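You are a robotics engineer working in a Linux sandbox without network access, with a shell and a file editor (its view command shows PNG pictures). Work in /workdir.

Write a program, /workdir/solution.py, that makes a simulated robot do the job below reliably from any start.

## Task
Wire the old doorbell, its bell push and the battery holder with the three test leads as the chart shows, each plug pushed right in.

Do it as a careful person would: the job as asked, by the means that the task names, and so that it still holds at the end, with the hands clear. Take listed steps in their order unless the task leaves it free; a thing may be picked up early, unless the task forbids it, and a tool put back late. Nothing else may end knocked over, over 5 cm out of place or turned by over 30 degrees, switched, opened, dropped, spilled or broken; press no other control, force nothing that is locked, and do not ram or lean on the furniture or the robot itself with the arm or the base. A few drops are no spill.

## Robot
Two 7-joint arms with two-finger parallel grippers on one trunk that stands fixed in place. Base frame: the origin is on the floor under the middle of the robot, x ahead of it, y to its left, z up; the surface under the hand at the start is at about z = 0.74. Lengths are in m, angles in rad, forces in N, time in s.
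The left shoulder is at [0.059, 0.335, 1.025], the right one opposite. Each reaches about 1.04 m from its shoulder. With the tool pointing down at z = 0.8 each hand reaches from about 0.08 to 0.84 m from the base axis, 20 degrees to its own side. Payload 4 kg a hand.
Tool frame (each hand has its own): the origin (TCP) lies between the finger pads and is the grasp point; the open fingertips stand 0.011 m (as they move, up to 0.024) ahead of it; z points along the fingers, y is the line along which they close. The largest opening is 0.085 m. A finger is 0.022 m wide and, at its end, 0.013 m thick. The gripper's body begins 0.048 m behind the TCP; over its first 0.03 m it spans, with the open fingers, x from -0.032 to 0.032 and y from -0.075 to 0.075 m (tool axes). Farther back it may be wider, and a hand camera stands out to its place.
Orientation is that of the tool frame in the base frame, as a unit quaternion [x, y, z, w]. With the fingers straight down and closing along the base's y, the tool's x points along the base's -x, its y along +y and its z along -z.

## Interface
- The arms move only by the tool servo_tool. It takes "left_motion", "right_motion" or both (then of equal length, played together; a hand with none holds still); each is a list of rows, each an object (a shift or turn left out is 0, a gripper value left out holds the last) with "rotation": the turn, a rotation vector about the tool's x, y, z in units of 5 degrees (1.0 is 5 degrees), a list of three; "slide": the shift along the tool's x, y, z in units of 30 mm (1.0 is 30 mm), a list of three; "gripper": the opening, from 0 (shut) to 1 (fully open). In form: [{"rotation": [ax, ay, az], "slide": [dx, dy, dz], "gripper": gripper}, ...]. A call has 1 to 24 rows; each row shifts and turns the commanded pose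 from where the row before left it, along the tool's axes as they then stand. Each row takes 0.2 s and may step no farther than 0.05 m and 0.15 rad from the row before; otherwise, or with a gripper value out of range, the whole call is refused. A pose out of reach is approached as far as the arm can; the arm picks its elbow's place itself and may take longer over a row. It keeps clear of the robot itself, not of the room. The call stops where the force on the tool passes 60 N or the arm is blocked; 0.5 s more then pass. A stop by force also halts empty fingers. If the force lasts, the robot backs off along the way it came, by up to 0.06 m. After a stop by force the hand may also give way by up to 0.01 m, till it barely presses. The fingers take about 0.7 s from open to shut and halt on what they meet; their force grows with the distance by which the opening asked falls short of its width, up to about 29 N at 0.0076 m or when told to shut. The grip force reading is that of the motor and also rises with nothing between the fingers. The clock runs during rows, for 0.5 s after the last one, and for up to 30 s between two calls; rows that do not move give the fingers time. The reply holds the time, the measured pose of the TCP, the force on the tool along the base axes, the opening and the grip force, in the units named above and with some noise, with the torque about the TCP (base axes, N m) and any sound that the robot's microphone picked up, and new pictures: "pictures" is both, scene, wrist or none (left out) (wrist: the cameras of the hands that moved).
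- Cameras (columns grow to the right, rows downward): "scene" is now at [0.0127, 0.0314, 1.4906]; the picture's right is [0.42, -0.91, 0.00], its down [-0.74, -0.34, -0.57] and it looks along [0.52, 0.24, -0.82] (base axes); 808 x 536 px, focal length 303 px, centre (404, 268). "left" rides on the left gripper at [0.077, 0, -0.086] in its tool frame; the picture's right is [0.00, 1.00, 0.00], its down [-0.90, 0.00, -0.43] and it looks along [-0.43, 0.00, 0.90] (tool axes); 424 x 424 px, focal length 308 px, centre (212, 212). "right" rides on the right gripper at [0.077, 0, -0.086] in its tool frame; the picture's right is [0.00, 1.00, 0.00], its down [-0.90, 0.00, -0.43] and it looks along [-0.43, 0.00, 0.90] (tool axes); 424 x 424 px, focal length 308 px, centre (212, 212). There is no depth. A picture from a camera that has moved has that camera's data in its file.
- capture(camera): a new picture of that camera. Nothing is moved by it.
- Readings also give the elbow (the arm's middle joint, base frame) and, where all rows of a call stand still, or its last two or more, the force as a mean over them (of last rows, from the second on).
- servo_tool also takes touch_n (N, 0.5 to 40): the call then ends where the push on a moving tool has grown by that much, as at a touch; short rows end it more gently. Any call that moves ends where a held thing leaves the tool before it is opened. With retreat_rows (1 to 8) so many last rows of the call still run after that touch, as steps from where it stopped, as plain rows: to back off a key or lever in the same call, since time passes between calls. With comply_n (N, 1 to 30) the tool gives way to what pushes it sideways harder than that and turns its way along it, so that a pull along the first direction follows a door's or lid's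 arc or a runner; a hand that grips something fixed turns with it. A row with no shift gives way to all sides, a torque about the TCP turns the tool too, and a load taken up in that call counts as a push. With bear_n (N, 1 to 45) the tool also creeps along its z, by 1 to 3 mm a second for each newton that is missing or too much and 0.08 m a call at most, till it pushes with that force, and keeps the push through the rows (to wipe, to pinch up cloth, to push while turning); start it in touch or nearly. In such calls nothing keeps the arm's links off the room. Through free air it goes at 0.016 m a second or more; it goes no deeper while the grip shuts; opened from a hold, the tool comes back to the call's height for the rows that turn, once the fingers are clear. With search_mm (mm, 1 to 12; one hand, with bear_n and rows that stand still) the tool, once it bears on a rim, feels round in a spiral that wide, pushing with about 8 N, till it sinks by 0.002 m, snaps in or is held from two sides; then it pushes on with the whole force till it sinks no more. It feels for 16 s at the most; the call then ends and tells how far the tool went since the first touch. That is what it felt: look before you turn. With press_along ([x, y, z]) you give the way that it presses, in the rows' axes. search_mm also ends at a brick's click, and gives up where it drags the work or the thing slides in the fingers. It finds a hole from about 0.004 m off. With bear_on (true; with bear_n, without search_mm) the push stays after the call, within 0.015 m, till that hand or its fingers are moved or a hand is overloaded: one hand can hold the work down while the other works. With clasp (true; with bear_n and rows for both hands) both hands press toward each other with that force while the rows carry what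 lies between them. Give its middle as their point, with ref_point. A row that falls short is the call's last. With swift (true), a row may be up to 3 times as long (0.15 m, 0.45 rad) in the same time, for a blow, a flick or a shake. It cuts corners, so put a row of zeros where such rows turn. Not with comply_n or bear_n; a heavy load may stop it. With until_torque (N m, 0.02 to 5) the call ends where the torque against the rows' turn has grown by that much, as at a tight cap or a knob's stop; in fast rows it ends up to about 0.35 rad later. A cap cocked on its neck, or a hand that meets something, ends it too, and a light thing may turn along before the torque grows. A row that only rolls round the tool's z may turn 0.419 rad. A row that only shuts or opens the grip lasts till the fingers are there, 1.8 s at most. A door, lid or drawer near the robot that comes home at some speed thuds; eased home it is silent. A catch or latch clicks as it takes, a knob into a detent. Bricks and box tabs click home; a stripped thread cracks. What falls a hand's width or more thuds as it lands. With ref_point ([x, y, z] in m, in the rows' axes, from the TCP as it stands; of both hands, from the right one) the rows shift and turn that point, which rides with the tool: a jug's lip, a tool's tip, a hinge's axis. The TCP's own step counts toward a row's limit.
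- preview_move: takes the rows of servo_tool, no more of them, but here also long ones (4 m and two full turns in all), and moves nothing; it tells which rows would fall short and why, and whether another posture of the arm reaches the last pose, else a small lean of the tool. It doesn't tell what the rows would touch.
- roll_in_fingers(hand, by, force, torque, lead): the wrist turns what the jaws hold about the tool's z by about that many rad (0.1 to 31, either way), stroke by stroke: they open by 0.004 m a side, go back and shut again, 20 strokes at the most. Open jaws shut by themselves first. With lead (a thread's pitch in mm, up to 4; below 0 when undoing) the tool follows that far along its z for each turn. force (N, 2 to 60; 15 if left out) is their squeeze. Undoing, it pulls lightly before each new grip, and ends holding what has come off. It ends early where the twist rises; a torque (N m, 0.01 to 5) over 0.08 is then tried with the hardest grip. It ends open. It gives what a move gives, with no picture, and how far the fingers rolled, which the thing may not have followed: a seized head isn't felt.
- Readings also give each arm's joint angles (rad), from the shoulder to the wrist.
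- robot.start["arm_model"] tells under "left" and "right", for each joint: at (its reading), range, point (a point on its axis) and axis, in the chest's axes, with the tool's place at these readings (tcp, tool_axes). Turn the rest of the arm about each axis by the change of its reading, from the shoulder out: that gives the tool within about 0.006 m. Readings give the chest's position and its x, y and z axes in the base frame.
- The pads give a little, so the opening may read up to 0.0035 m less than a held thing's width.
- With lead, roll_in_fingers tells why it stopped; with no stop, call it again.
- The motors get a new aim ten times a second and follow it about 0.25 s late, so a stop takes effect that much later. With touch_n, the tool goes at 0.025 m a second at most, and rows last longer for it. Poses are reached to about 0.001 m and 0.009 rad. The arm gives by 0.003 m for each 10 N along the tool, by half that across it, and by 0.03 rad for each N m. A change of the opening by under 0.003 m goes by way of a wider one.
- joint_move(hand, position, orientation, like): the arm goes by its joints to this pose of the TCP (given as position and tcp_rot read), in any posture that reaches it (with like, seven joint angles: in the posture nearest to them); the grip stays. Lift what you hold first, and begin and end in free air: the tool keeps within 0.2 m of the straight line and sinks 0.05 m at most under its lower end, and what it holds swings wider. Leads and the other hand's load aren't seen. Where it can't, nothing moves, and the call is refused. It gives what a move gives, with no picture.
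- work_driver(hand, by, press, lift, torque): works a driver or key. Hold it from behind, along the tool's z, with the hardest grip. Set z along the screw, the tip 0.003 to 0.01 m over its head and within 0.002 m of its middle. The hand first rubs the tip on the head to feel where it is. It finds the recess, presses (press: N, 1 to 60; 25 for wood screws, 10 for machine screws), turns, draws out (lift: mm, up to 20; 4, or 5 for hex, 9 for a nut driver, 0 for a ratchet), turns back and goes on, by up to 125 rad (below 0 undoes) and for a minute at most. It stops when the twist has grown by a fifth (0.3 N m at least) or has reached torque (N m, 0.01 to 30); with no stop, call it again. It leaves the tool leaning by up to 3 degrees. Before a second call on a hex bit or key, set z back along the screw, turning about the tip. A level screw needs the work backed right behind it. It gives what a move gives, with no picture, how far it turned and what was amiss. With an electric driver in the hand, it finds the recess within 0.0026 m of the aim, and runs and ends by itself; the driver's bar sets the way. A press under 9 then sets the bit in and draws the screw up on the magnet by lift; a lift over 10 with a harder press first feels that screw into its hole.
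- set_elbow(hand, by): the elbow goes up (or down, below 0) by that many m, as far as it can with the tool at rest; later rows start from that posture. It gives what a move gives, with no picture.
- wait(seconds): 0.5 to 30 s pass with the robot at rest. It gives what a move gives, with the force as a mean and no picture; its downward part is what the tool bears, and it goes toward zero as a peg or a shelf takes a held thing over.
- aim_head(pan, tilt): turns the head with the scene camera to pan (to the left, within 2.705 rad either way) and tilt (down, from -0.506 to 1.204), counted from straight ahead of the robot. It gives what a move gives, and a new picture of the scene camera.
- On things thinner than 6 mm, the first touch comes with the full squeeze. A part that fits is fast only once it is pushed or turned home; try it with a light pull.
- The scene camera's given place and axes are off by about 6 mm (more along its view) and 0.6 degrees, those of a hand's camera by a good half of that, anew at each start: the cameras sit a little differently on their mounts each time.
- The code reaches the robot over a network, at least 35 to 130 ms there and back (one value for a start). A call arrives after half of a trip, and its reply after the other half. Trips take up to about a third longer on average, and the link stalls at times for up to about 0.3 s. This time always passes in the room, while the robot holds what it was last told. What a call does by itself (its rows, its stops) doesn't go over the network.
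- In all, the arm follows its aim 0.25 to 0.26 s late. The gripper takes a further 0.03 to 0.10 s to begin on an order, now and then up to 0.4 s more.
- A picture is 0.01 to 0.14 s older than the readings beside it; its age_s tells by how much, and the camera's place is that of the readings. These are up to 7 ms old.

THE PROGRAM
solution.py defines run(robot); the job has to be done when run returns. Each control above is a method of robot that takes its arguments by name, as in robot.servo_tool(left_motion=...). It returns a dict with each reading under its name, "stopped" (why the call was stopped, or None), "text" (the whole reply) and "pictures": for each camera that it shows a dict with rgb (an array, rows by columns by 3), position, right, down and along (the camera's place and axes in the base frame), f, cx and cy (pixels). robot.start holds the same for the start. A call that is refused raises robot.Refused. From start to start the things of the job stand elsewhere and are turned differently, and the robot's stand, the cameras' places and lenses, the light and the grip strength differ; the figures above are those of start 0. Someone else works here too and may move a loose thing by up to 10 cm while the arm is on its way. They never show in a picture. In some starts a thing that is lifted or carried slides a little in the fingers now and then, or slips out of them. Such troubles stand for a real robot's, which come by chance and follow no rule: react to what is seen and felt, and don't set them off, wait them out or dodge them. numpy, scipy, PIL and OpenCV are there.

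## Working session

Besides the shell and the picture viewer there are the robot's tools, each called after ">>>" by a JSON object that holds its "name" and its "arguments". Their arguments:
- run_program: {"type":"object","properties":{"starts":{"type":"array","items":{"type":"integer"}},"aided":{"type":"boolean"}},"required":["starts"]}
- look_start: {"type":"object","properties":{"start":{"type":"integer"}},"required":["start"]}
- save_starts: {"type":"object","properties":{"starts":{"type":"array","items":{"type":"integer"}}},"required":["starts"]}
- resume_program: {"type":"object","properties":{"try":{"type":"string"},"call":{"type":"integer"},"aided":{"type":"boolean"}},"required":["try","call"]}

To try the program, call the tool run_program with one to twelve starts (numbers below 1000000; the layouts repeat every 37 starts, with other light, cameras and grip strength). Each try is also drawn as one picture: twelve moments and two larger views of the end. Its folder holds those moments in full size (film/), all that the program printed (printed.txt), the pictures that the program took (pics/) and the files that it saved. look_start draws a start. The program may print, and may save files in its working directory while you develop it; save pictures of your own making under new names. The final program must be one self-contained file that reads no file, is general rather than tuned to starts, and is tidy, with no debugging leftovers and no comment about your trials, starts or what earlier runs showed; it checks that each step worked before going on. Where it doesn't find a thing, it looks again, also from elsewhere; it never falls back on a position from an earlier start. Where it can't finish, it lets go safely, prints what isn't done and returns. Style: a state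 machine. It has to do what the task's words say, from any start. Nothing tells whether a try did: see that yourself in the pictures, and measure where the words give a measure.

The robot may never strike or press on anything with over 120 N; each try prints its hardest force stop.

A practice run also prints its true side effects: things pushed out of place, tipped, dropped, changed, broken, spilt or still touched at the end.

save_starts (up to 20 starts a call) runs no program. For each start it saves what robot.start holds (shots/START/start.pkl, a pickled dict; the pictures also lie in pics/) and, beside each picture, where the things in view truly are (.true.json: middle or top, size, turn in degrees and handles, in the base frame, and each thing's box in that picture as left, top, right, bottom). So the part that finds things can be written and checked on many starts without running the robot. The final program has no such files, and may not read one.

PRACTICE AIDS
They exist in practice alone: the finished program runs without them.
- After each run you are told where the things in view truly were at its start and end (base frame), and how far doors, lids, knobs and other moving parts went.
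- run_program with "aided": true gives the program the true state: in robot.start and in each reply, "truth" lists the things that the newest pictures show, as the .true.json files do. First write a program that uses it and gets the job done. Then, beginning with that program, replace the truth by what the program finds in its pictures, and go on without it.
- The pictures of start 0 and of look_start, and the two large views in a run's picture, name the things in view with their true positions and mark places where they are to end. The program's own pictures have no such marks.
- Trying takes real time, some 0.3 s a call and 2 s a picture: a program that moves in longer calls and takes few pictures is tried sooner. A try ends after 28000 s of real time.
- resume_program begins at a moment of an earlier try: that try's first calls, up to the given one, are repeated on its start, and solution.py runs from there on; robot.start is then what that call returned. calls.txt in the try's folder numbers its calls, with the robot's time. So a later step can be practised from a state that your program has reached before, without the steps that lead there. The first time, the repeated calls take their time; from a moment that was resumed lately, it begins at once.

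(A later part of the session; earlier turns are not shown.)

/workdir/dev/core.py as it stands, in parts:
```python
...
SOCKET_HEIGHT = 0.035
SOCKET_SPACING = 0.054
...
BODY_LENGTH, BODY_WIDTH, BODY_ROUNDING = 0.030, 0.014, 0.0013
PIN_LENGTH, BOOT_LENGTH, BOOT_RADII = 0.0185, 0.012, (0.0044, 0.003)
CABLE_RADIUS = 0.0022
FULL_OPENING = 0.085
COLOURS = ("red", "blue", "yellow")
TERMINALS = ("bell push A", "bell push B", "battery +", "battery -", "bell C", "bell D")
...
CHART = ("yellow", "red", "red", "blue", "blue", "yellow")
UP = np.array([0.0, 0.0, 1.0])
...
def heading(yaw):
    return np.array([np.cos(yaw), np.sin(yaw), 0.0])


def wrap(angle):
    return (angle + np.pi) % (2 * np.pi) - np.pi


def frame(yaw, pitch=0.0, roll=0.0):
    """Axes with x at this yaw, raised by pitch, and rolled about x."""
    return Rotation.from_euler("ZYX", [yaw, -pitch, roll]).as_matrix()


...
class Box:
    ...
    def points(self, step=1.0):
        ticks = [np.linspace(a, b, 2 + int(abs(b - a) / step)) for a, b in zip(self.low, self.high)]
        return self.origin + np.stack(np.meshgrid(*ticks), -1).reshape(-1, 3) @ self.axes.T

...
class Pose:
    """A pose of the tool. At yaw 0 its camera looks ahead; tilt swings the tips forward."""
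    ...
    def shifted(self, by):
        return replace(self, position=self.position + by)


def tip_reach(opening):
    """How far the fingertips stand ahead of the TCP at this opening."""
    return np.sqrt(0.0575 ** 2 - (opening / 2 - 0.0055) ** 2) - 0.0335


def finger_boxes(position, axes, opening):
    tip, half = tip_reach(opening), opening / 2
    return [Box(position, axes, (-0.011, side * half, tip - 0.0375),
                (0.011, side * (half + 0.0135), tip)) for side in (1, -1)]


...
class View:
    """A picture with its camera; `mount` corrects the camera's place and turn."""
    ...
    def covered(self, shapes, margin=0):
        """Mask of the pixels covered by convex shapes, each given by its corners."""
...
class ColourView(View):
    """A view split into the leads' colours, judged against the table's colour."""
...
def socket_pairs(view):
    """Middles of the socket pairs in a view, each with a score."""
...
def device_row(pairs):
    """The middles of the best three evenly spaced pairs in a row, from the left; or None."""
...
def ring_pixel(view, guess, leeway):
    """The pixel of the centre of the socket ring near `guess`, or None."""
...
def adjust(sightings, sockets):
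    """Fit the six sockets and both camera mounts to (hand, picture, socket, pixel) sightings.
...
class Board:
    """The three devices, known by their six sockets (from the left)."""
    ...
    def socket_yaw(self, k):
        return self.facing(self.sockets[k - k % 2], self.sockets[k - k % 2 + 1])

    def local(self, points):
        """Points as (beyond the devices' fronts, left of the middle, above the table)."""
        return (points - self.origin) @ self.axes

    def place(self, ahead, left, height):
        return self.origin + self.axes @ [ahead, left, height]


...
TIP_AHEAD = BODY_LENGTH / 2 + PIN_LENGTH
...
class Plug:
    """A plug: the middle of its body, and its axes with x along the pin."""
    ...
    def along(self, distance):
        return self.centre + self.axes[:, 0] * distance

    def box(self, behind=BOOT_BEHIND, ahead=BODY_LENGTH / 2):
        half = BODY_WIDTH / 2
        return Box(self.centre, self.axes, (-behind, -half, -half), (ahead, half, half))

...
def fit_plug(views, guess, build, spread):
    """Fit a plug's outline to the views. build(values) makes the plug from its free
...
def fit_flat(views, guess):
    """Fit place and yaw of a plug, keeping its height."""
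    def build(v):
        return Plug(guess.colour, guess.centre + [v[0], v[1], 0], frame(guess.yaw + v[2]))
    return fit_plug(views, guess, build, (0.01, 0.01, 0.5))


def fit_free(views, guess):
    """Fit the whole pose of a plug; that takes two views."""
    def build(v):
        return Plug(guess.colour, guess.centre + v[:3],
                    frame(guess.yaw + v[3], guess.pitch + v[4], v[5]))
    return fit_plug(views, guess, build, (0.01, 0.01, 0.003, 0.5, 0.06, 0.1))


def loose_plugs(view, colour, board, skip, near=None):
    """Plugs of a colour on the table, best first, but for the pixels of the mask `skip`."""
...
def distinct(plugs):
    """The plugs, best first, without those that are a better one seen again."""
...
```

View /workdir/view/a.png

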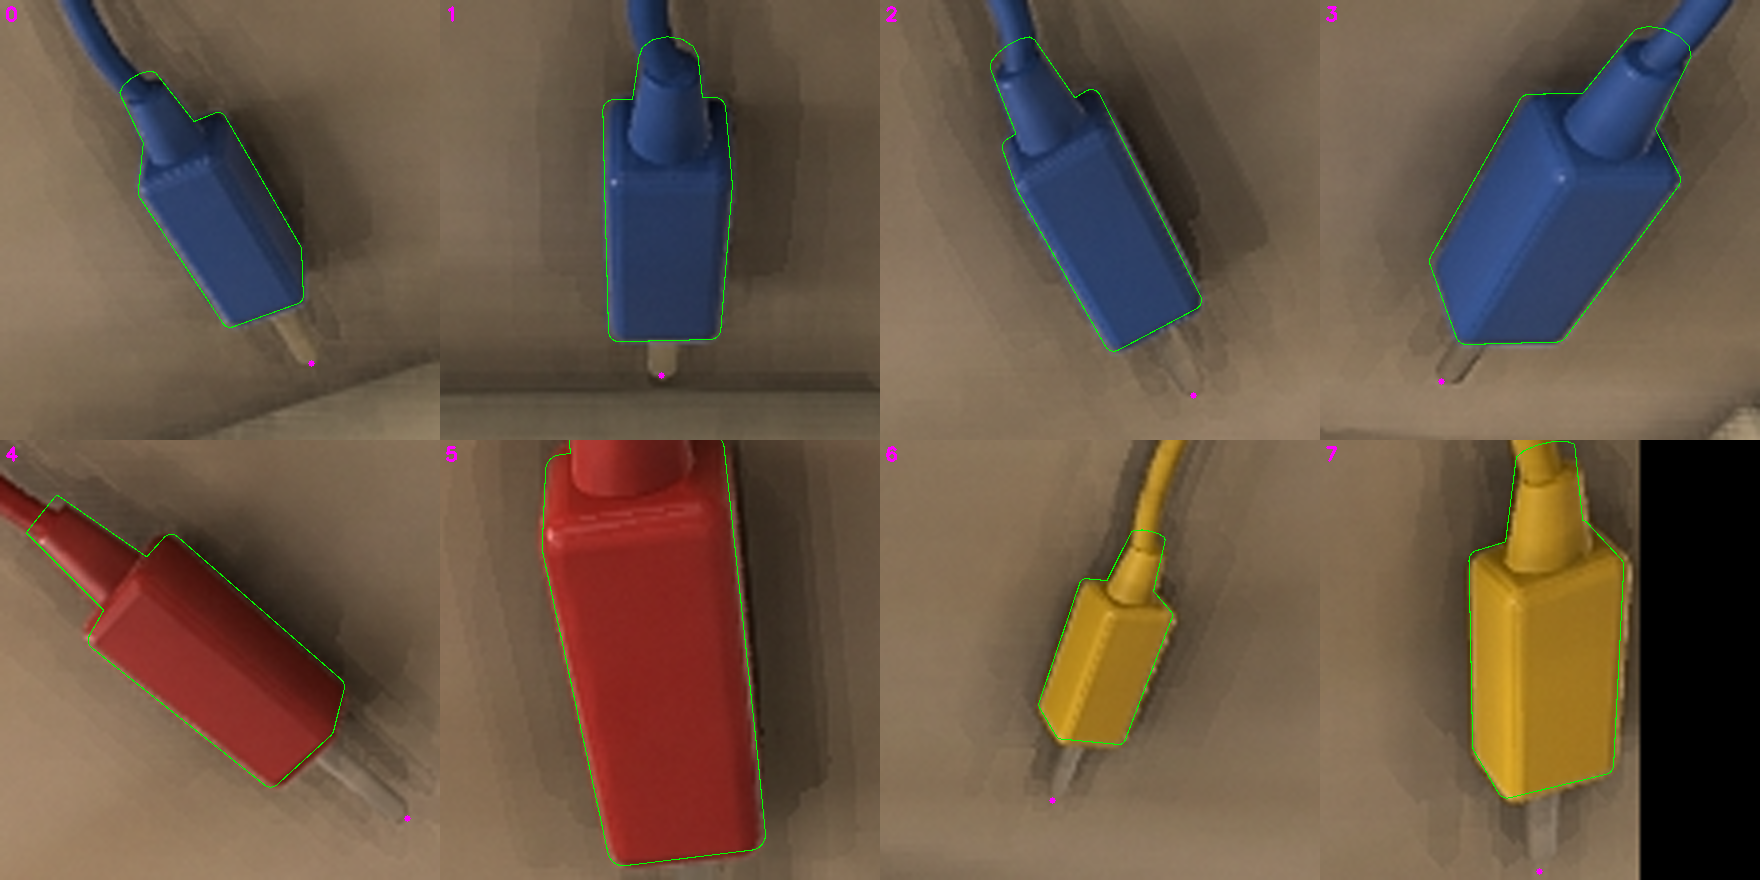

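```bash
cd /workdir/dev/parts; sed -i 's|PIN_LENGTH, BOOT_LENGTH, BOOT_RADII = 0.0185, 0.012, (0.0044, 0.003)|PIN_LENGTH, BOOT_LENGTH, BOOT_RADII = 0.0185, 0.010, (0.0044, 0.003)|' 00_head.py
cat > 40_arms.py <<'E'

# ---------------------------------------------------------------- arms

CAMERA_IN_TOOL = np.array([0.077, 0.0, -0.086])
CAMERA_LEAN = np.radians(25.4)
ROW_TURN = 0.13
MAX_ROWS = 24


def row(start, end):
    """The servo row from one (position, axes) to another."""
    turn = Rotation.from_matrix(start[1].T @ end[1]).as_rotvec()
    return {"rotation": (turn / np.radians(5)).tolist(),
            "slide": ((end[0] - start[0]) @ start[1] / 0.03).tolist()}


def between(start, end, step, turn):
    """Poses from just after `start` to `end`, at most `step` and `turn` apart."""
    swing = np.hypot(end.yaw - start.yaw, end.tilt - start.tilt)
    count = int(max(np.linalg.norm(end.position - start.position) / step, swing / turn)) + 1
    return [Pose(start.position + share * (end.position - start.position),
                 start.yaw + share * (end.yaw - start.yaw),
                 start.tilt + share * (end.tilt - start.tilt))
            for share in np.arange(1, count + 1) / count]


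def looking_at(target, yaw, tilt, distance):
    """The pose whose camera sees the target from that far, well above the fingertips."""
    pose = Pose(target, yaw, tilt)
    sight = frame(yaw, tilt + CAMERA_LEAN - np.radians(5)) @ -UP
    return pose.shifted(-sight * distance - pose.axes @ CAMERA_IN_TOOL)


class Hand:
    """What is known of one arm: its readings, its aim and its camera."""

    def __init__(self, name, start):
        self.name = name
        self.side = 1 if name == "left" else -1
        self.mount = np.zeros(6)
        self.table_colour = None
        self.yaw = 0.0
        self.read(start)
        self.aim_here()
        model = start["arm_model"][name]
        joints = np.array(model["point"])
        self.shoulder = joints[1] + start["chest position"]
        self.length = np.linalg.norm(joints[3] - joints[1]) + np.linalg.norm(joints[5] - joints[3])
        self.wrist_to_tcp = np.linalg.norm(model["tcp"] - joints[5])
        self.rest = Pose(np.array([0.42, self.side * 0.34, 1.02]), self.side * 0.3)

    def read(self, reply):
        self.position = np.array(reply[f"{self.name}_position"])
        self.axes = Rotation.from_quat(reply[f"{self.name}_tcp_rot"]).as_matrix()
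        self.opening = reply[f"{self.name}_opening"]
        self.force = np.array(reply.get(f"{self.name}_mean force", reply[f"{self.name}_ft_force"]))
        self.yaw += wrap(np.arctan2(-self.axes[0, 1], self.axes[1, 1]) - self.yaw)

    @property
    def pose(self):
        tilt = np.arctan2(self.axes[:, 2] @ heading(self.yaw), -self.axes[2, 2])
        return Pose(self.position, self.yaw, tilt)

    def aim_here(self):
        """Count further rows from where the tool is, not from where it was sent."""
        self.aim, self.aim_axes = self.pose, self.axes

    def steps(self, waypoints, step, turn):
        ends = [self.aim] + list(waypoints)
        return [pose for a, b in zip(ends, ends[1:]) for pose in between(a, b, step, turn)]

    def rows(self, poses):
        frames = [(self.aim.position, self.aim_axes)] + [(p.position, p.axes) for p in poses]
        return [row(a, b) for a, b in zip(frames, frames[1:])]

    def stretch(self, pose):
        """The share of the arm's length that this pose takes."""
        wrist = pose.position - pose.axes[:, 2] * self.wrist_to_tcp
        return np.linalg.norm(wrist - self.shoulder) / self.length


class Arms:
    """Moves and pictures, in terms of poses in the base frame."""

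    def __init__(self, robot):
        self.robot = robot
        self.left, self.right = Hand("left", robot.start), Hand("right", robot.start)
        self.hands = (self.left, self.right)
        self.snaps = 0

    def other(self, hand):
        return self.right if hand is self.left else self.left

    def take(self, reply):
        for hand in self.hands:
            hand.read(reply)
        self.snaps += "snap" in str(reply.get("heard", ""))
        return reply

    def servo(self, rows, **options):
        """Play rows, given by hand; the shorter list is filled up with rows of rest."""
        count = max(map(len, rows.values()))
        motions = {f"{hand.name}_motion": own + [{}] * (count - len(own))
                   for hand, own in rows.items()}
        return self.take(self.robot.servo_tool(**motions, **options))

    def travel(self, paths, step=0.04, opening=None, settle=0, **options):
        """Lead hands through their waypoints together; False if they were stopped."""
        poses = {hand: hand.steps(path, step, ROW_TURN) for hand, path in paths.items()}
        batch = MAX_ROWS - settle
        while poses:
            rows = {hand: hand.rows(own[:batch]) for hand, own in poses.items()}
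            for hand, own in poses.items():
                hand.aim = own[:batch][-1]
                hand.aim_axes = hand.aim.axes
                if opening and hand in opening:
                    rows[hand][0]["gripper"] = opening[hand] / FULL_OPENING
                if len(own) <= batch:
                    rows[hand] += [{}] * settle
            stopped = self.servo(rows, **options)["stopped"]
            for hand in poses:
                turn = Rotation.from_matrix(hand.axes.T @ hand.aim_axes).magnitude()
                if stopped or np.linalg.norm(hand.position - hand.aim.position) > 0.01 or turn > 0.04:
                    hand.aim_here()
            if stopped:
                return False
            poses = {hand: own[batch:] for hand, own in poses.items() if own[batch:]}
        return True

    def move(self, hand, *waypoints, opening=None, **options):
        opening = None if opening is None else {hand: opening}
        return self.travel({hand: waypoints}, opening=opening, **options)

    def home_in(self, hand, target, miss, tolerance):
        """Take out what a move to `target` left of its error; miss() gives that error."""
        for _ in range(5):
            error = miss()
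            if np.linalg.norm(error) < tolerance:
                break
            hand.aim = target.shifted(-0.75 * error)
            hand.aim_axes = hand.aim.axes
            self.move(hand, target, settle=1)

    def slide(self, hand, by, count, settle=0, **options):
        """Shift the tool by a vector in `count` rows, without turning it."""
        rows = [{"slide": (by @ hand.aim_axes / count / 0.03).tolist()}] * count
        stopped = self.servo({hand: rows + [{}] * settle}, **options)["stopped"]
        hand.aim = hand.aim.shifted(by)
        if stopped:
            hand.aim_here()
        return not stopped

    def grip(self, hand, opening):
        self.servo({hand: [{"gripper": opening / FULL_OPENING}, {}]})

    def in_reach(self, hand, waypoints):
        """Whether the arm can follow the waypoints, with the other one at rest."""
        other = self.other(hand)
        rows = {hand: hand.rows(hand.steps(waypoints, 1.0, 1.0)),
                other: other.rows(other.steps([other.rest], 1.0, 1.0))}
        count = len(rows[hand])
        if count > MAX_ROWS:
            return False
        try:
            reply = self.robot.preview_move(**{
                f"{h.name}_motion": (own + [{}] * count)[:count] for h, own in rows.items()})
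        except self.robot.Refused:
            return False
        return f"{hand.name} hand would fall short" not in reply["text"]

    def picture(self, hand):
        return self.take(self.robot.capture(camera=hand.name))["pictures"][hand.name]

    def view(self, hand):
        return ColourView(self.picture(hand), hand.mount, hand.table_colour,
                          finger_boxes(hand.position, hand.axes, hand.opening))

E
cat > 50_job.py <<'E'

# ---------------------------------------------------------------- planning

GRIP_OPENING = 0.022
CARRY_HEIGHT = 0.062
STAND_OFF = 0.018
MAX_STRETCH = 0.965


def grip_pose(plug, yaw, tilt, shift=-0.001):
    """The pose in which the pads cover the plug's sides, `shift` ahead of its middle."""
    pose = Pose(plug.along(shift), yaw, tilt)
    lowest = 0.0015 - BODY_WIDTH / 2 + 0.011 * abs(np.sin(tilt))
    return pose.shifted(UP * lowest - pose.axes[:, 2] * tip_reach(BODY_WIDTH))


@dataclass
class Hold:
    """A plug as it sits in a hand: its middle and axes in the tool frame."""
    colour: str
    centre: np.ndarray
    axes: np.ndarray

    @classmethod
    def of(cls, plug, position, axes):
        """The pads centre the plug and square it; the rest of its pose stays."""
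        centre = (plug.centre - position) @ axes * [1, 0, 1]
        pin = plug.axes[:, 0] @ axes * [1, 0, 1]
        pin /= np.linalg.norm(pin)
        return cls(plug.colour, centre, np.column_stack([pin, [0, 1, 0], np.cross(pin, [0, 1, 0])]))

    def plug(self, position, axes):
        return Plug(self.colour, position + axes @ self.centre, axes @ self.axes)

    @property
    def flipped(self):
        return self.axes[0, 0] > 0

    @property
    def level_tilt(self):
        """The tool's tilt at which the plug lies level."""
        return np.arctan(-self.axes[2, 0] / self.axes[0, 0])

    def pose_for(self, centre, yaw):
        """The tool's pose that has the plug level, with its middle at `centre`."""
        pose = Pose(centre, yaw, self.level_tilt)
        return pose.shifted(-pose.axes @ self.centre)


@dataclass
class Errand:
    """One plug to be taken by one hand to its socket."""
    plug: Plug
    socket: int
    hand: Hand
    yaw: float
    tilt: float
    shift: float = -0.001

    @property
    def grip(self):
        return grip_pose(self.plug, self.yaw + wrap(2 * (self.plug.yaw - self.yaw)) / 2,
                         self.tilt, self.shift)

    @property
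    def looks(self):
        """Two poses over the plug, from which it is measured."""
        grip = self.grip
        return grip.shifted(UP * 0.14 + heading(grip.yaw) * 0.02), grip.shifted(UP * 0.05)


# ---------------------------------------------------------------- the job

class State(Enum):
    FIND_DEVICES = auto()
    CALIBRATE = auto()
    SURVEY = auto()
    CHOOSE = auto()
    LOOK = auto()
    GRIP = auto()
    CARRY = auto()
    ALIGN = auto()
    PUSH = auto()
    RELEASE = auto()
    SET_DOWN = auto()
    FINISH = auto()
    END = auto()


class Job:
    """The state machine: each state's method does one step, checks it and names the next."""

    def __init__(self, robot):
        self.arms = Arms(robot)
        self.board = None
        self.seated = set()
        self.loose = []
        self.views = []
        self.errand = None
        self.hold = None
        self.tries = Counter()

    def run(self):
        state = State.FIND_DEVICES
        while state is not State.END:
            state = getattr(self, state.name.lower())()

    # -- finding the devices

    def find_devices(self):
        pairs = []
        for x, y in ((0.51, 0.0), (0.47, 0.07), (0.47, -0.07), (0.56, 0.0)):
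            self.arms.travel({hand: [Pose(np.array([x, y + hand.side * 0.16, 0.95]), 0.0, 0.45)]
                              for hand in self.arms.hands}, settle=1)
            for hand in self.arms.hands:
                picture = self.arms.picture(hand)
                pairs += socket_pairs(View(picture))
            middles = device_row(pairs)
            if middles is not None:
                across = (middles[0] - middles[2]) / np.linalg.norm(middles[0] - middles[2])
                self.board = Board(np.array([middle + side * across * SOCKET_SPACING / 2
                                             for middle in middles for side in (1, -1)]))
                return State.CALIBRATE
        print("The sockets of the three devices were not found.")
        return State.FINISH

    def calibrate(self):
        """Each camera sees four sockets from several sides; mounts and sockets are fitted."""
        board, sightings = self.board, []
        for hand in self.arms.hands:
            own = (0, 1, 2, 3) if hand.side > 0 else (5, 4, 3, 2)
            other = self.arms.other(hand)
            for seen, yaw, tilt, distance in ((own[:2], 45, 25, 0.18), (own[:2], 5, 40, 0.16),
                                              (own, 0, 10, 0.26), (own[2:], -22, 25, 0.18)):
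                pose = looking_at(board.sockets[list(seen)].mean(0),
                                  board.yaw + hand.side * np.radians(yaw), np.radians(tilt), distance)
                self.arms.travel({hand: [pose], other: [other.rest]}, settle=3)
                picture = self.arms.picture(hand)
                for k in seen:
                    pixel = ring_pixel(View(picture), board.sockets[k], 0.022)
                    if pixel is not None:
                        sightings.append((hand.name, picture, k, pixel))
                if len(seen) == 4:
                    hand.table_colour = np.median(picture["rgb"][:150].reshape(-1, 3), axis=0)
            self.arms.move(hand, hand.aim.shifted(UP * 0.04), hand.rest)
        sockets, mounts, errors = adjust(sightings, board.sockets)
        log("calibration", sockets, mounts, errors.round(2))
        self.board = Board(sockets)
        for hand in self.arms.hands:
            hand.mount = mounts[hand.name]
        return State.SURVEY

    # -- finding the plugs

    def home_plug(self, k):
        """The plug as it sits when right in socket k."""
        yaw = self.board.socket_yaw(k)
        return Plug(CHART[k], self.board.sockets[k] - heading(yaw) * (BODY_LENGTH / 2 + 0.0007),
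                    frame(yaw))

    def plugs_in(self, view, colour, near=None):
        shapes = [box.points() for box in self.board.boxes[::3] + self.board.boxes[1::3]]
        shapes += [self.home_plug(k).box().points() for k in self.seated]
        return loose_plugs(view, colour, self.board, view.covered(shapes, 1), near)

    def survey(self):
        wanted = Counter(CHART[k] for k in range(6) if k not in self.seated)
        if not wanted:
            return State.FINISH
        self.views, found = [], {colour: [] for colour in wanted}
        for ahead, middle, apart in ((-0.14, 0, 0.19), (-0.22, 0, 0.3), (-0.1, 0.1, 0.18),
                                     (-0.1, -0.1, 0.18)):
            self.arms.travel({hand: [Pose(self.board.place(ahead, middle + hand.side * apart, 0.28),
                                          self.board.yaw + hand.side * 0.1)]
                              for hand in self.arms.hands}, settle=1,
                             opening=dict.fromkeys(self.arms.hands, FULL_OPENING))
            for hand in self.arms.hands:
                self.views.append(self.arms.view(hand))
                for colour in wanted:
                    found[colour] = distinct(found[colour] + self.plugs_in(self.views[-1], colour))
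            if all(len(found[colour]) >= count for colour, count in wanted.items()):
                break
        self.loose = [plug for colour, count in wanted.items() for plug in found[colour][:count]]
        log("survey", found)
        return State.CHOOSE

    # -- choosing what to do next

    def carry_path(self, hold, start, k):
        """Waypoints from the grip pose to just before socket k."""
        board, yaw = self.board, self.board.socket_yaw(k)
        ahead, left, _ = board.local(hold.plug(start.position, start.axes).centre)
        front = self.at_socket(hold, k, -STAND_OFF)
        return [start.shifted(UP * 0.015),
                hold.pose_for(board.place(min(ahead, -0.075), left, CARRY_HEIGHT), start.yaw),
                front.shifted(UP * (CARRY_HEIGHT - SOCKET_HEIGHT) - heading(yaw) * 0.022), front]

    def at_socket(self, hold, k, depth):
        """The tool's pose with the pin's tip that deep in socket k."""
        yaw = self.board.socket_yaw(k)
        return hold.pose_for(self.board.sockets[k] + heading(yaw) * (depth - TIP_AHEAD), yaw)

    def pairings(self):
        """(cost, plug, socket) for each loose plug; the left plug goes to the left socket."""
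        for colour in COLOURS:
            plugs = sorted((plug for plug in self.loose if plug.colour == colour),
                           key=lambda plug: -self.board.local(plug.centre)[1])
            free = [k for k in range(6) if CHART[k] == colour and k not in self.seated]
            if len(plugs) == 1:
                free.sort(key=lambda k: np.linalg.norm(self.board.sockets[k] - plugs[0].centre))
            for plug, k in zip(plugs, free):
                cost = (colour == "yellow") + 2.0 * (len(free) == 2) + 1.5 * self.tries[k]
                if len(plugs) == 2:
                    mate = plugs[1] if plug is plugs[0] else plugs[0]
                    cost -= np.linalg.norm(self.board.sockets[k] - mate.centre) * (colour != "yellow")
                yield cost, plug, k

    def direct_errand(self, plug, k):
        """The easiest way for one hand to take the plug to socket k, or None."""
        options = []
        for hand, tilt in product(self.arms.hands, np.radians([10, 15, 20, 25, 30])):
            errand = Errand(plug, k, hand, plug.yaw, tilt)
            grip = errand.grip
            hold = Hold.of(plug, grip.position, grip.axes)
            path = [*errand.looks, grip, *self.carry_path(hold, grip, k),
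                    self.at_socket(hold, k, PIN_LENGTH + 0.01)]
            stretch = max(hand.stretch(pose) for pose in path)
            if stretch < MAX_STRETCH:
                cost = (10 * max(stretch - 0.88, 0) + 2 * abs(tilt - np.radians(15))
                        + 0.5 * max(-hand.side * plug.yaw, 0))
                options.append((cost, errand, path))
        for _, errand, path in sorted(options, key=lambda option: option[0]):
            if self.arms.in_reach(errand.hand, path):
                return errand
        return None

    def choose(self):
        for _, plug, k in sorted(self.pairings(), key=lambda pairing: pairing[0]):
            if self.tries[k] >= 3:
                continue
            self.errand = self.direct_errand(plug, k)
            log("choose", plug, k, self.errand and (self.errand.hand.name, np.degrees(self.errand.tilt)))
            if self.errand:
                self.tries[k] += 1
                return State.LOOK
        return State.FINISH

    # -- picking a plug up

    def look(self):
        errand, hand = self.errand, self.errand.hand
        other, views = self.arms.other(hand), []
        for stage in range(2):
            self.arms.travel({hand: [errand.looks[stage]], other: [other.rest]}, settle=2,
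                             opening={hand: 0.05})
            views.append(self.arms.view(hand))
            seen = self.plugs_in(views[-1], errand.plug.colour, errand.plug.centre)
            seen = [plug for plug in seen if np.linalg.norm(plug.centre - errand.plug.centre) < 0.02
                    and abs(wrap(plug.yaw - errand.plug.yaw)) < 0.35]
            log("look", seen)
            if not seen:
                return self.withdraw()
            errand.plug = seen[0]
        flat, free = fit_flat(views, errand.plug), fit_free(views, errand.plug)
        log("flat", flat, "free", free)
        errand.plug = free if free.centre[2] > flat.centre[2] + 0.0015 else flat
        return State.GRIP

    def withdraw(self):
        """Lift the empty hand clear, and look the table over anew."""
        hand = self.errand.hand
        self.hold = None
        hand.aim_here()
        height = max(self.board.table_z + 0.16 - hand.position[2], 0)
        self.arms.move(hand, hand.aim.shifted(UP * height))
        return State.SURVEY

    def grip(self):
        errand, hand, grip = self.errand, self.errand.hand, self.errand.grip
        above = grip.shifted(UP * 0.018)
        self.arms.move(hand, above, step=0.012, opening=GRIP_OPENING, settle=1)
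        self.arms.home_in(hand, above, lambda: (above.position - hand.position), 0.001)
        self.arms.move(hand, grip, step=0.0025, touch_n=3.0)
        log("down", (hand.position - grip.position) * 1000, hand.force)
        self.arms.grip(hand, 0.0)
        log("gripped", hand.opening, hand.force)
        if abs(hand.opening - BODY_WIDTH) > 0.0012:
            self.arms.grip(hand, GRIP_OPENING)
            return self.withdraw()
        self.hold = Hold.of(errand.plug, hand.position, hand.axes)
        self.measure_hold()
        return State.CARRY

    def holding(self):
        return abs(self.errand.hand.opening - BODY_WIDTH) < 0.0015

    def measure_hold(self):
        hand, hold = self.errand.hand, self.hold
        view = self.arms.view(hand)

        def build(v):
            moved = Hold(hold.colour, hold.centre + [v[0], v[1], v[2]], frame(0, v[3]) @ hold.axes)
            return moved.plug(hand.position, hand.axes)
        plug = fit_plug([view], build(np.zeros(4)), build, (0.003, 0.0005, 0.003, 0.08))
        seen = Hold.of(plug, hand.position, hand.axes)
        log("hold", hold.centre * 1000, np.degrees(hold.level_tilt), "seen", seen.centre * 1000,
            np.degrees(seen.level_tilt), plug.match)

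    def carry(self):
        hand = self.errand.hand
        arrived = self.arms.move(hand, *self.carry_path(self.hold, hand.aim, self.errand.socket),
                                 step=0.02, touch_n=8.0)
        log("carried", arrived, hand.force, hand.opening)
        if not self.holding():
            self.arms.grip(hand, GRIP_OPENING)
            return self.withdraw()
        return State.ALIGN if arrived else State.SET_DOWN

    # -- plugging it in

    def tip_depth(self):
        """Where the held pin's tip is from its socket: (into it, to the left, up)."""
        hand, k = self.errand.hand, self.errand.socket
        tip = self.hold.plug(hand.position, hand.axes).along(TIP_AHEAD)
        return (tip - self.board.sockets[k]) @ frame(self.board.socket_yaw(k))

    def align(self):
        hand, k = self.errand.hand, self.errand.socket
        self.measure_hold()
        near = self.at_socket(self.hold, k, -0.004)
        axes = frame(self.board.socket_yaw(k))
        self.arms.move(hand, near, step=0.005, settle=1)
        self.arms.home_in(hand, near, lambda: -axes @ (self.tip_depth() * [0, 1, 1]), 0.0007)
        log("aligned", self.tip_depth() * 1000, hand.force)
        return State.PUSH

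    def push(self):
        hand, k = self.errand.hand, self.errand.socket
        inward = heading(self.board.socket_yaw(k))
        snaps = self.arms.snaps
        self.arms.slide(hand, inward * (0.007 - self.tip_depth()[0]), 8, settle=2)
        log("entered", self.tip_depth() * 1000, hand.force)
        if self.tip_depth()[0] < 0.0035:
            self.arms.picture(hand)
            self.arms.slide(hand, -inward * 0.025, 5)
            return State.SET_DOWN
        self.arms.slide(hand, inward * 0.0195, 14, settle=2)
        log("pushed", self.tip_depth() * 1000, hand.force, self.arms.snaps - snaps)
        if self.arms.snaps > snaps:
            self.seated.add(k)
        return State.RELEASE

    def release(self):
        hand, k = self.errand.hand, self.errand.socket
        inward = heading(self.board.socket_yaw(k))
        self.arms.slide(hand, -inward * max((hand.aim.position - hand.position) @ inward - 0.001, 0), 2, settle=1)
        log("eased", self.tip_depth() * 1000, hand.force)
        self.arms.grip(hand, GRIP_OPENING + 0.004)
        self.arms.move(hand, hand.aim.shifted(UP * 0.025 - inward * 0.005), hand.aim.shifted(UP * 0.08), step=0.015, settle=1)
        home = self.home_plug(k)
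        plug = fit_plug([self.arms.view(hand)], home, lambda v: replace(home, centre=home.centre + home.axes @ [v[0], v[1], 0]), (0.01, 0.001))
        log("seat", (plug.centre - home.centre) * 1000, plug.match)
        return self.withdraw()

    def set_down(self):
        hand = self.errand.hand
        held = self.hold.plug(hand.position, hand.axes)
        ahead, left, _ = self.board.local(held.centre)
        spot = self.board.place(min(ahead, -0.08), left, BODY_WIDTH / 2 + 0.0005)
        pose = self.hold.pose_for(spot, hand.yaw)
        self.arms.move(hand, pose.shifted(UP * 0.03), pose, step=0.005, touch_n=3.0)
        self.arms.grip(hand, GRIP_OPENING)
        return self.withdraw()

    def finish(self):
        self.arms.travel({hand: [hand.rest] for hand in self.arms.hands})
        missing = [TERMINALS[k] for k in range(6) if k not in self.seated]
        print("Not plugged in: " + ", ".join(missing) if missing else "All six plugs are in.")
        return State.END


def run(robot):
    Job(robot).run()
E
cat > 90_debug.py <<'E'


# ---- development only
import os as _os, time as _time
_LOG = open("log.txt", "a") if _os.environ.get("OFFLINE") is None else None
_STATE = {"calls": 0, "clock": 0.0, "pics": []}
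np.set_printoptions(suppress=True, precision=4, linewidth=250)


def _fmt(x):
    if isinstance(x, Plug):
        return "<%s %.4f %.4f %.4f y%.0f p%.0f m%.2f>" % (x.colour[0], *x.centre, np.degrees(x.yaw), np.degrees(x.pitch), x.match)
    if isinstance(x, dict):
        return " ".join(f"{k}:{_fmt(v)}" for k, v in x.items())
    if isinstance(x, (list, tuple)):
        return "[" + " ".join(map(_fmt, x)) + "]"
    if isinstance(x, np.ndarray):
        return str(x.round(4 if np.abs(x).max(initial=0) < 0.95 else 1).tolist()).replace(",", "")
    if isinstance(x, float):
        return "%.4g" % x
    return str(x)


def log(*args):
    line = "[%d %.0fs p%d] " % (_STATE["calls"], _STATE["clock"], len(_STATE["pics"])) + " ".join(map(_fmt, args))
    if _LOG:
        _LOG.write(line + "\n"); _LOG.flush()
    else:
        print(line)


_take, _picture, _run = Arms.take, Arms.picture, run


def _take2(self, reply):
    _STATE["calls"] += 1
    _STATE["clock"] = reply.get("clock", 0)
    if reply.get("stopped") or "heard" in reply["text"]:
        log("  !", reply.get("stopped"), reply.get("heard"), [l for l in reply["text"].split("\n") if not l.startswith(("left_", "right_", "chest", "head", "clock", "left joints", "right joints"))])
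    _STATE["last"] = {k: v for k, v in reply.items() if k not in ("pictures", "text")}
    return _take(self, reply)


def _picture2(self, hand):
    picture = _picture(self, hand)
    job = _STATE["job"]
    _STATE["pics"].append(dict(hand=hand.name, pic={k: v for k, v in picture.items() if k != "rgb"}, png=cv2.imencode(".png", picture["rgb"])[1], mount=hand.mount, table=hand.table_colour,
                               position=hand.position, axes=hand.axes, opening=hand.opening, state=_STATE.get("state"), call=_STATE["calls"],
                               hold=job.hold and (job.hold.colour, job.hold.centre, job.hold.axes), seated=set(job.seated),
                               sockets=job.board and job.board.sockets, socket=job.errand and job.errand.socket))
    return picture


Arms.take, Arms.picture = _take2, _picture2
for _s in State:
    def _wrap(f, name):
        def g(self):
            _STATE["job"], _STATE["state"] = self, name
            return f(self)
        return g
    if hasattr(Job, _s.name.lower()):
        setattr(Job, _s.name.lower(), _wrap(getattr(Job, _s.name.lower()), _s.name))


def run(robot):
    import pickle
    t = _time.time()
    try:
        _run(robot)
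    finally:
        log("real seconds", _time.time() - t)
        pickle.dump(_STATE["pics"], open("log.pkl", "wb"))
E
cd /workdir; cat > dev/build.sh <<'E'
cd /workdir; cat dev/parts/*.py > solution.py; cp solution.py dev/core.py; OFFLINE=1 python3 -c "import sys; sys.path.insert(0,'dev'); import core"; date
E
sh dev/build.sh
```

```text
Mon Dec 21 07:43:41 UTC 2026
```

>>> {"name": "run_program", "arguments": {"starts": [3]}}

```text
start 3: the program crashed; ended at 2 s after 2 calls; force stops 0; side effects: none; picture: runs/010_start3/film.png
truly, at the start (base frame, m): red test lead middle [0.553, -0.039, 0.743]; red test plug middle [0.627, 0.033, 0.747], turned -84.0 degrees; red test plug middle [0.663, -0.08, 0.747], turned -82.0 degrees; blue test lead middle [0.588, 0.168, 0.743]; blue test plug middle [0.682, 0.226, 0.747], turned -91.0 degrees; blue test plug middle [0.679, 0.106, 0.747], turned -91.0 degrees; yellow test lead middle [0.529, 0.111, 0.742]; yellow test plug middle [0.688, 0.343, 0.747], turned -93.0 degrees; yellow test plug middle [0.658, -0.139, 0.747], turned -97.0 degrees
truly, at the end (base frame, m): red test lead middle [0.553, -0.039, 0.743]; red test plug middle [0.627, 0.033, 0.747], turned -84.0 degrees; red test plug middle [0.663, -0.08, 0.747], turned -82.0 degrees; blue test lead middle [0.588, 0.168, 0.743]; blue test plug middle [0.682, 0.226, 0.747], turned -91.0 degrees; blue test plug middle [0.679, 0.106, 0.747], turned -91.0 degrees; yellow test lead middle [0.529, 0.111, 0.742]; yellow test plug middle [0.688, 0.343, 0.747], turned -93.0 degrees; yellow test plug middle [0.658, -0.139, 0.747], turned -97.0 degrees; wiring chart middle [0.948, 0.117, 0.873], turned -78.0 degrees
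Traceback (most recent call last):
  File "solution.py", line 1122, in run
    _run(robot)
    ~~~~^^^^^^^
  File "solution.py", line 1053, in run
    Job(robot).run()
    ~~~~~~~~~~~~~~^^
  File "solution.py", line 776, in run
    state = getattr(self, state.name.lower())()
  File "solution.py", line 1112, in g
    return f(self)
  File "solution.py", line 786, in find_devices
    picture = self.arms.picture(hand)
  File "solution.py", line 1098, in _picture2
    picture = _picture(self, hand)
  File "solution.py", line 665, in picture
    return self.take(self.robot.capture(camera=hand.name))["pictures"][hand.name]
           ~~~~~~~~~^^^^^^^^^^^^^^^^^^^^^^^^^^^^^^^^^^^^^^
  File "solution.py", line 1094, in _take2
    return _take(self, reply)
  File "solution.py", line 589, in take
    hand.read(reply)
    ~~~~~~~~~^^^^^^^
  File "solution.py", line 546, in read
    self.position = np.array(reply[f"{self.name}_position"])
                             ~~~~~^^^^^^^^^^^^^^^^^^^^^^^^^
KeyError: 'left_position'
```

```bash
cd /workdir; cut -c1-420 runs/010_start3/log.txt
```

```text
[2 0s p0] real seconds 3.93
```

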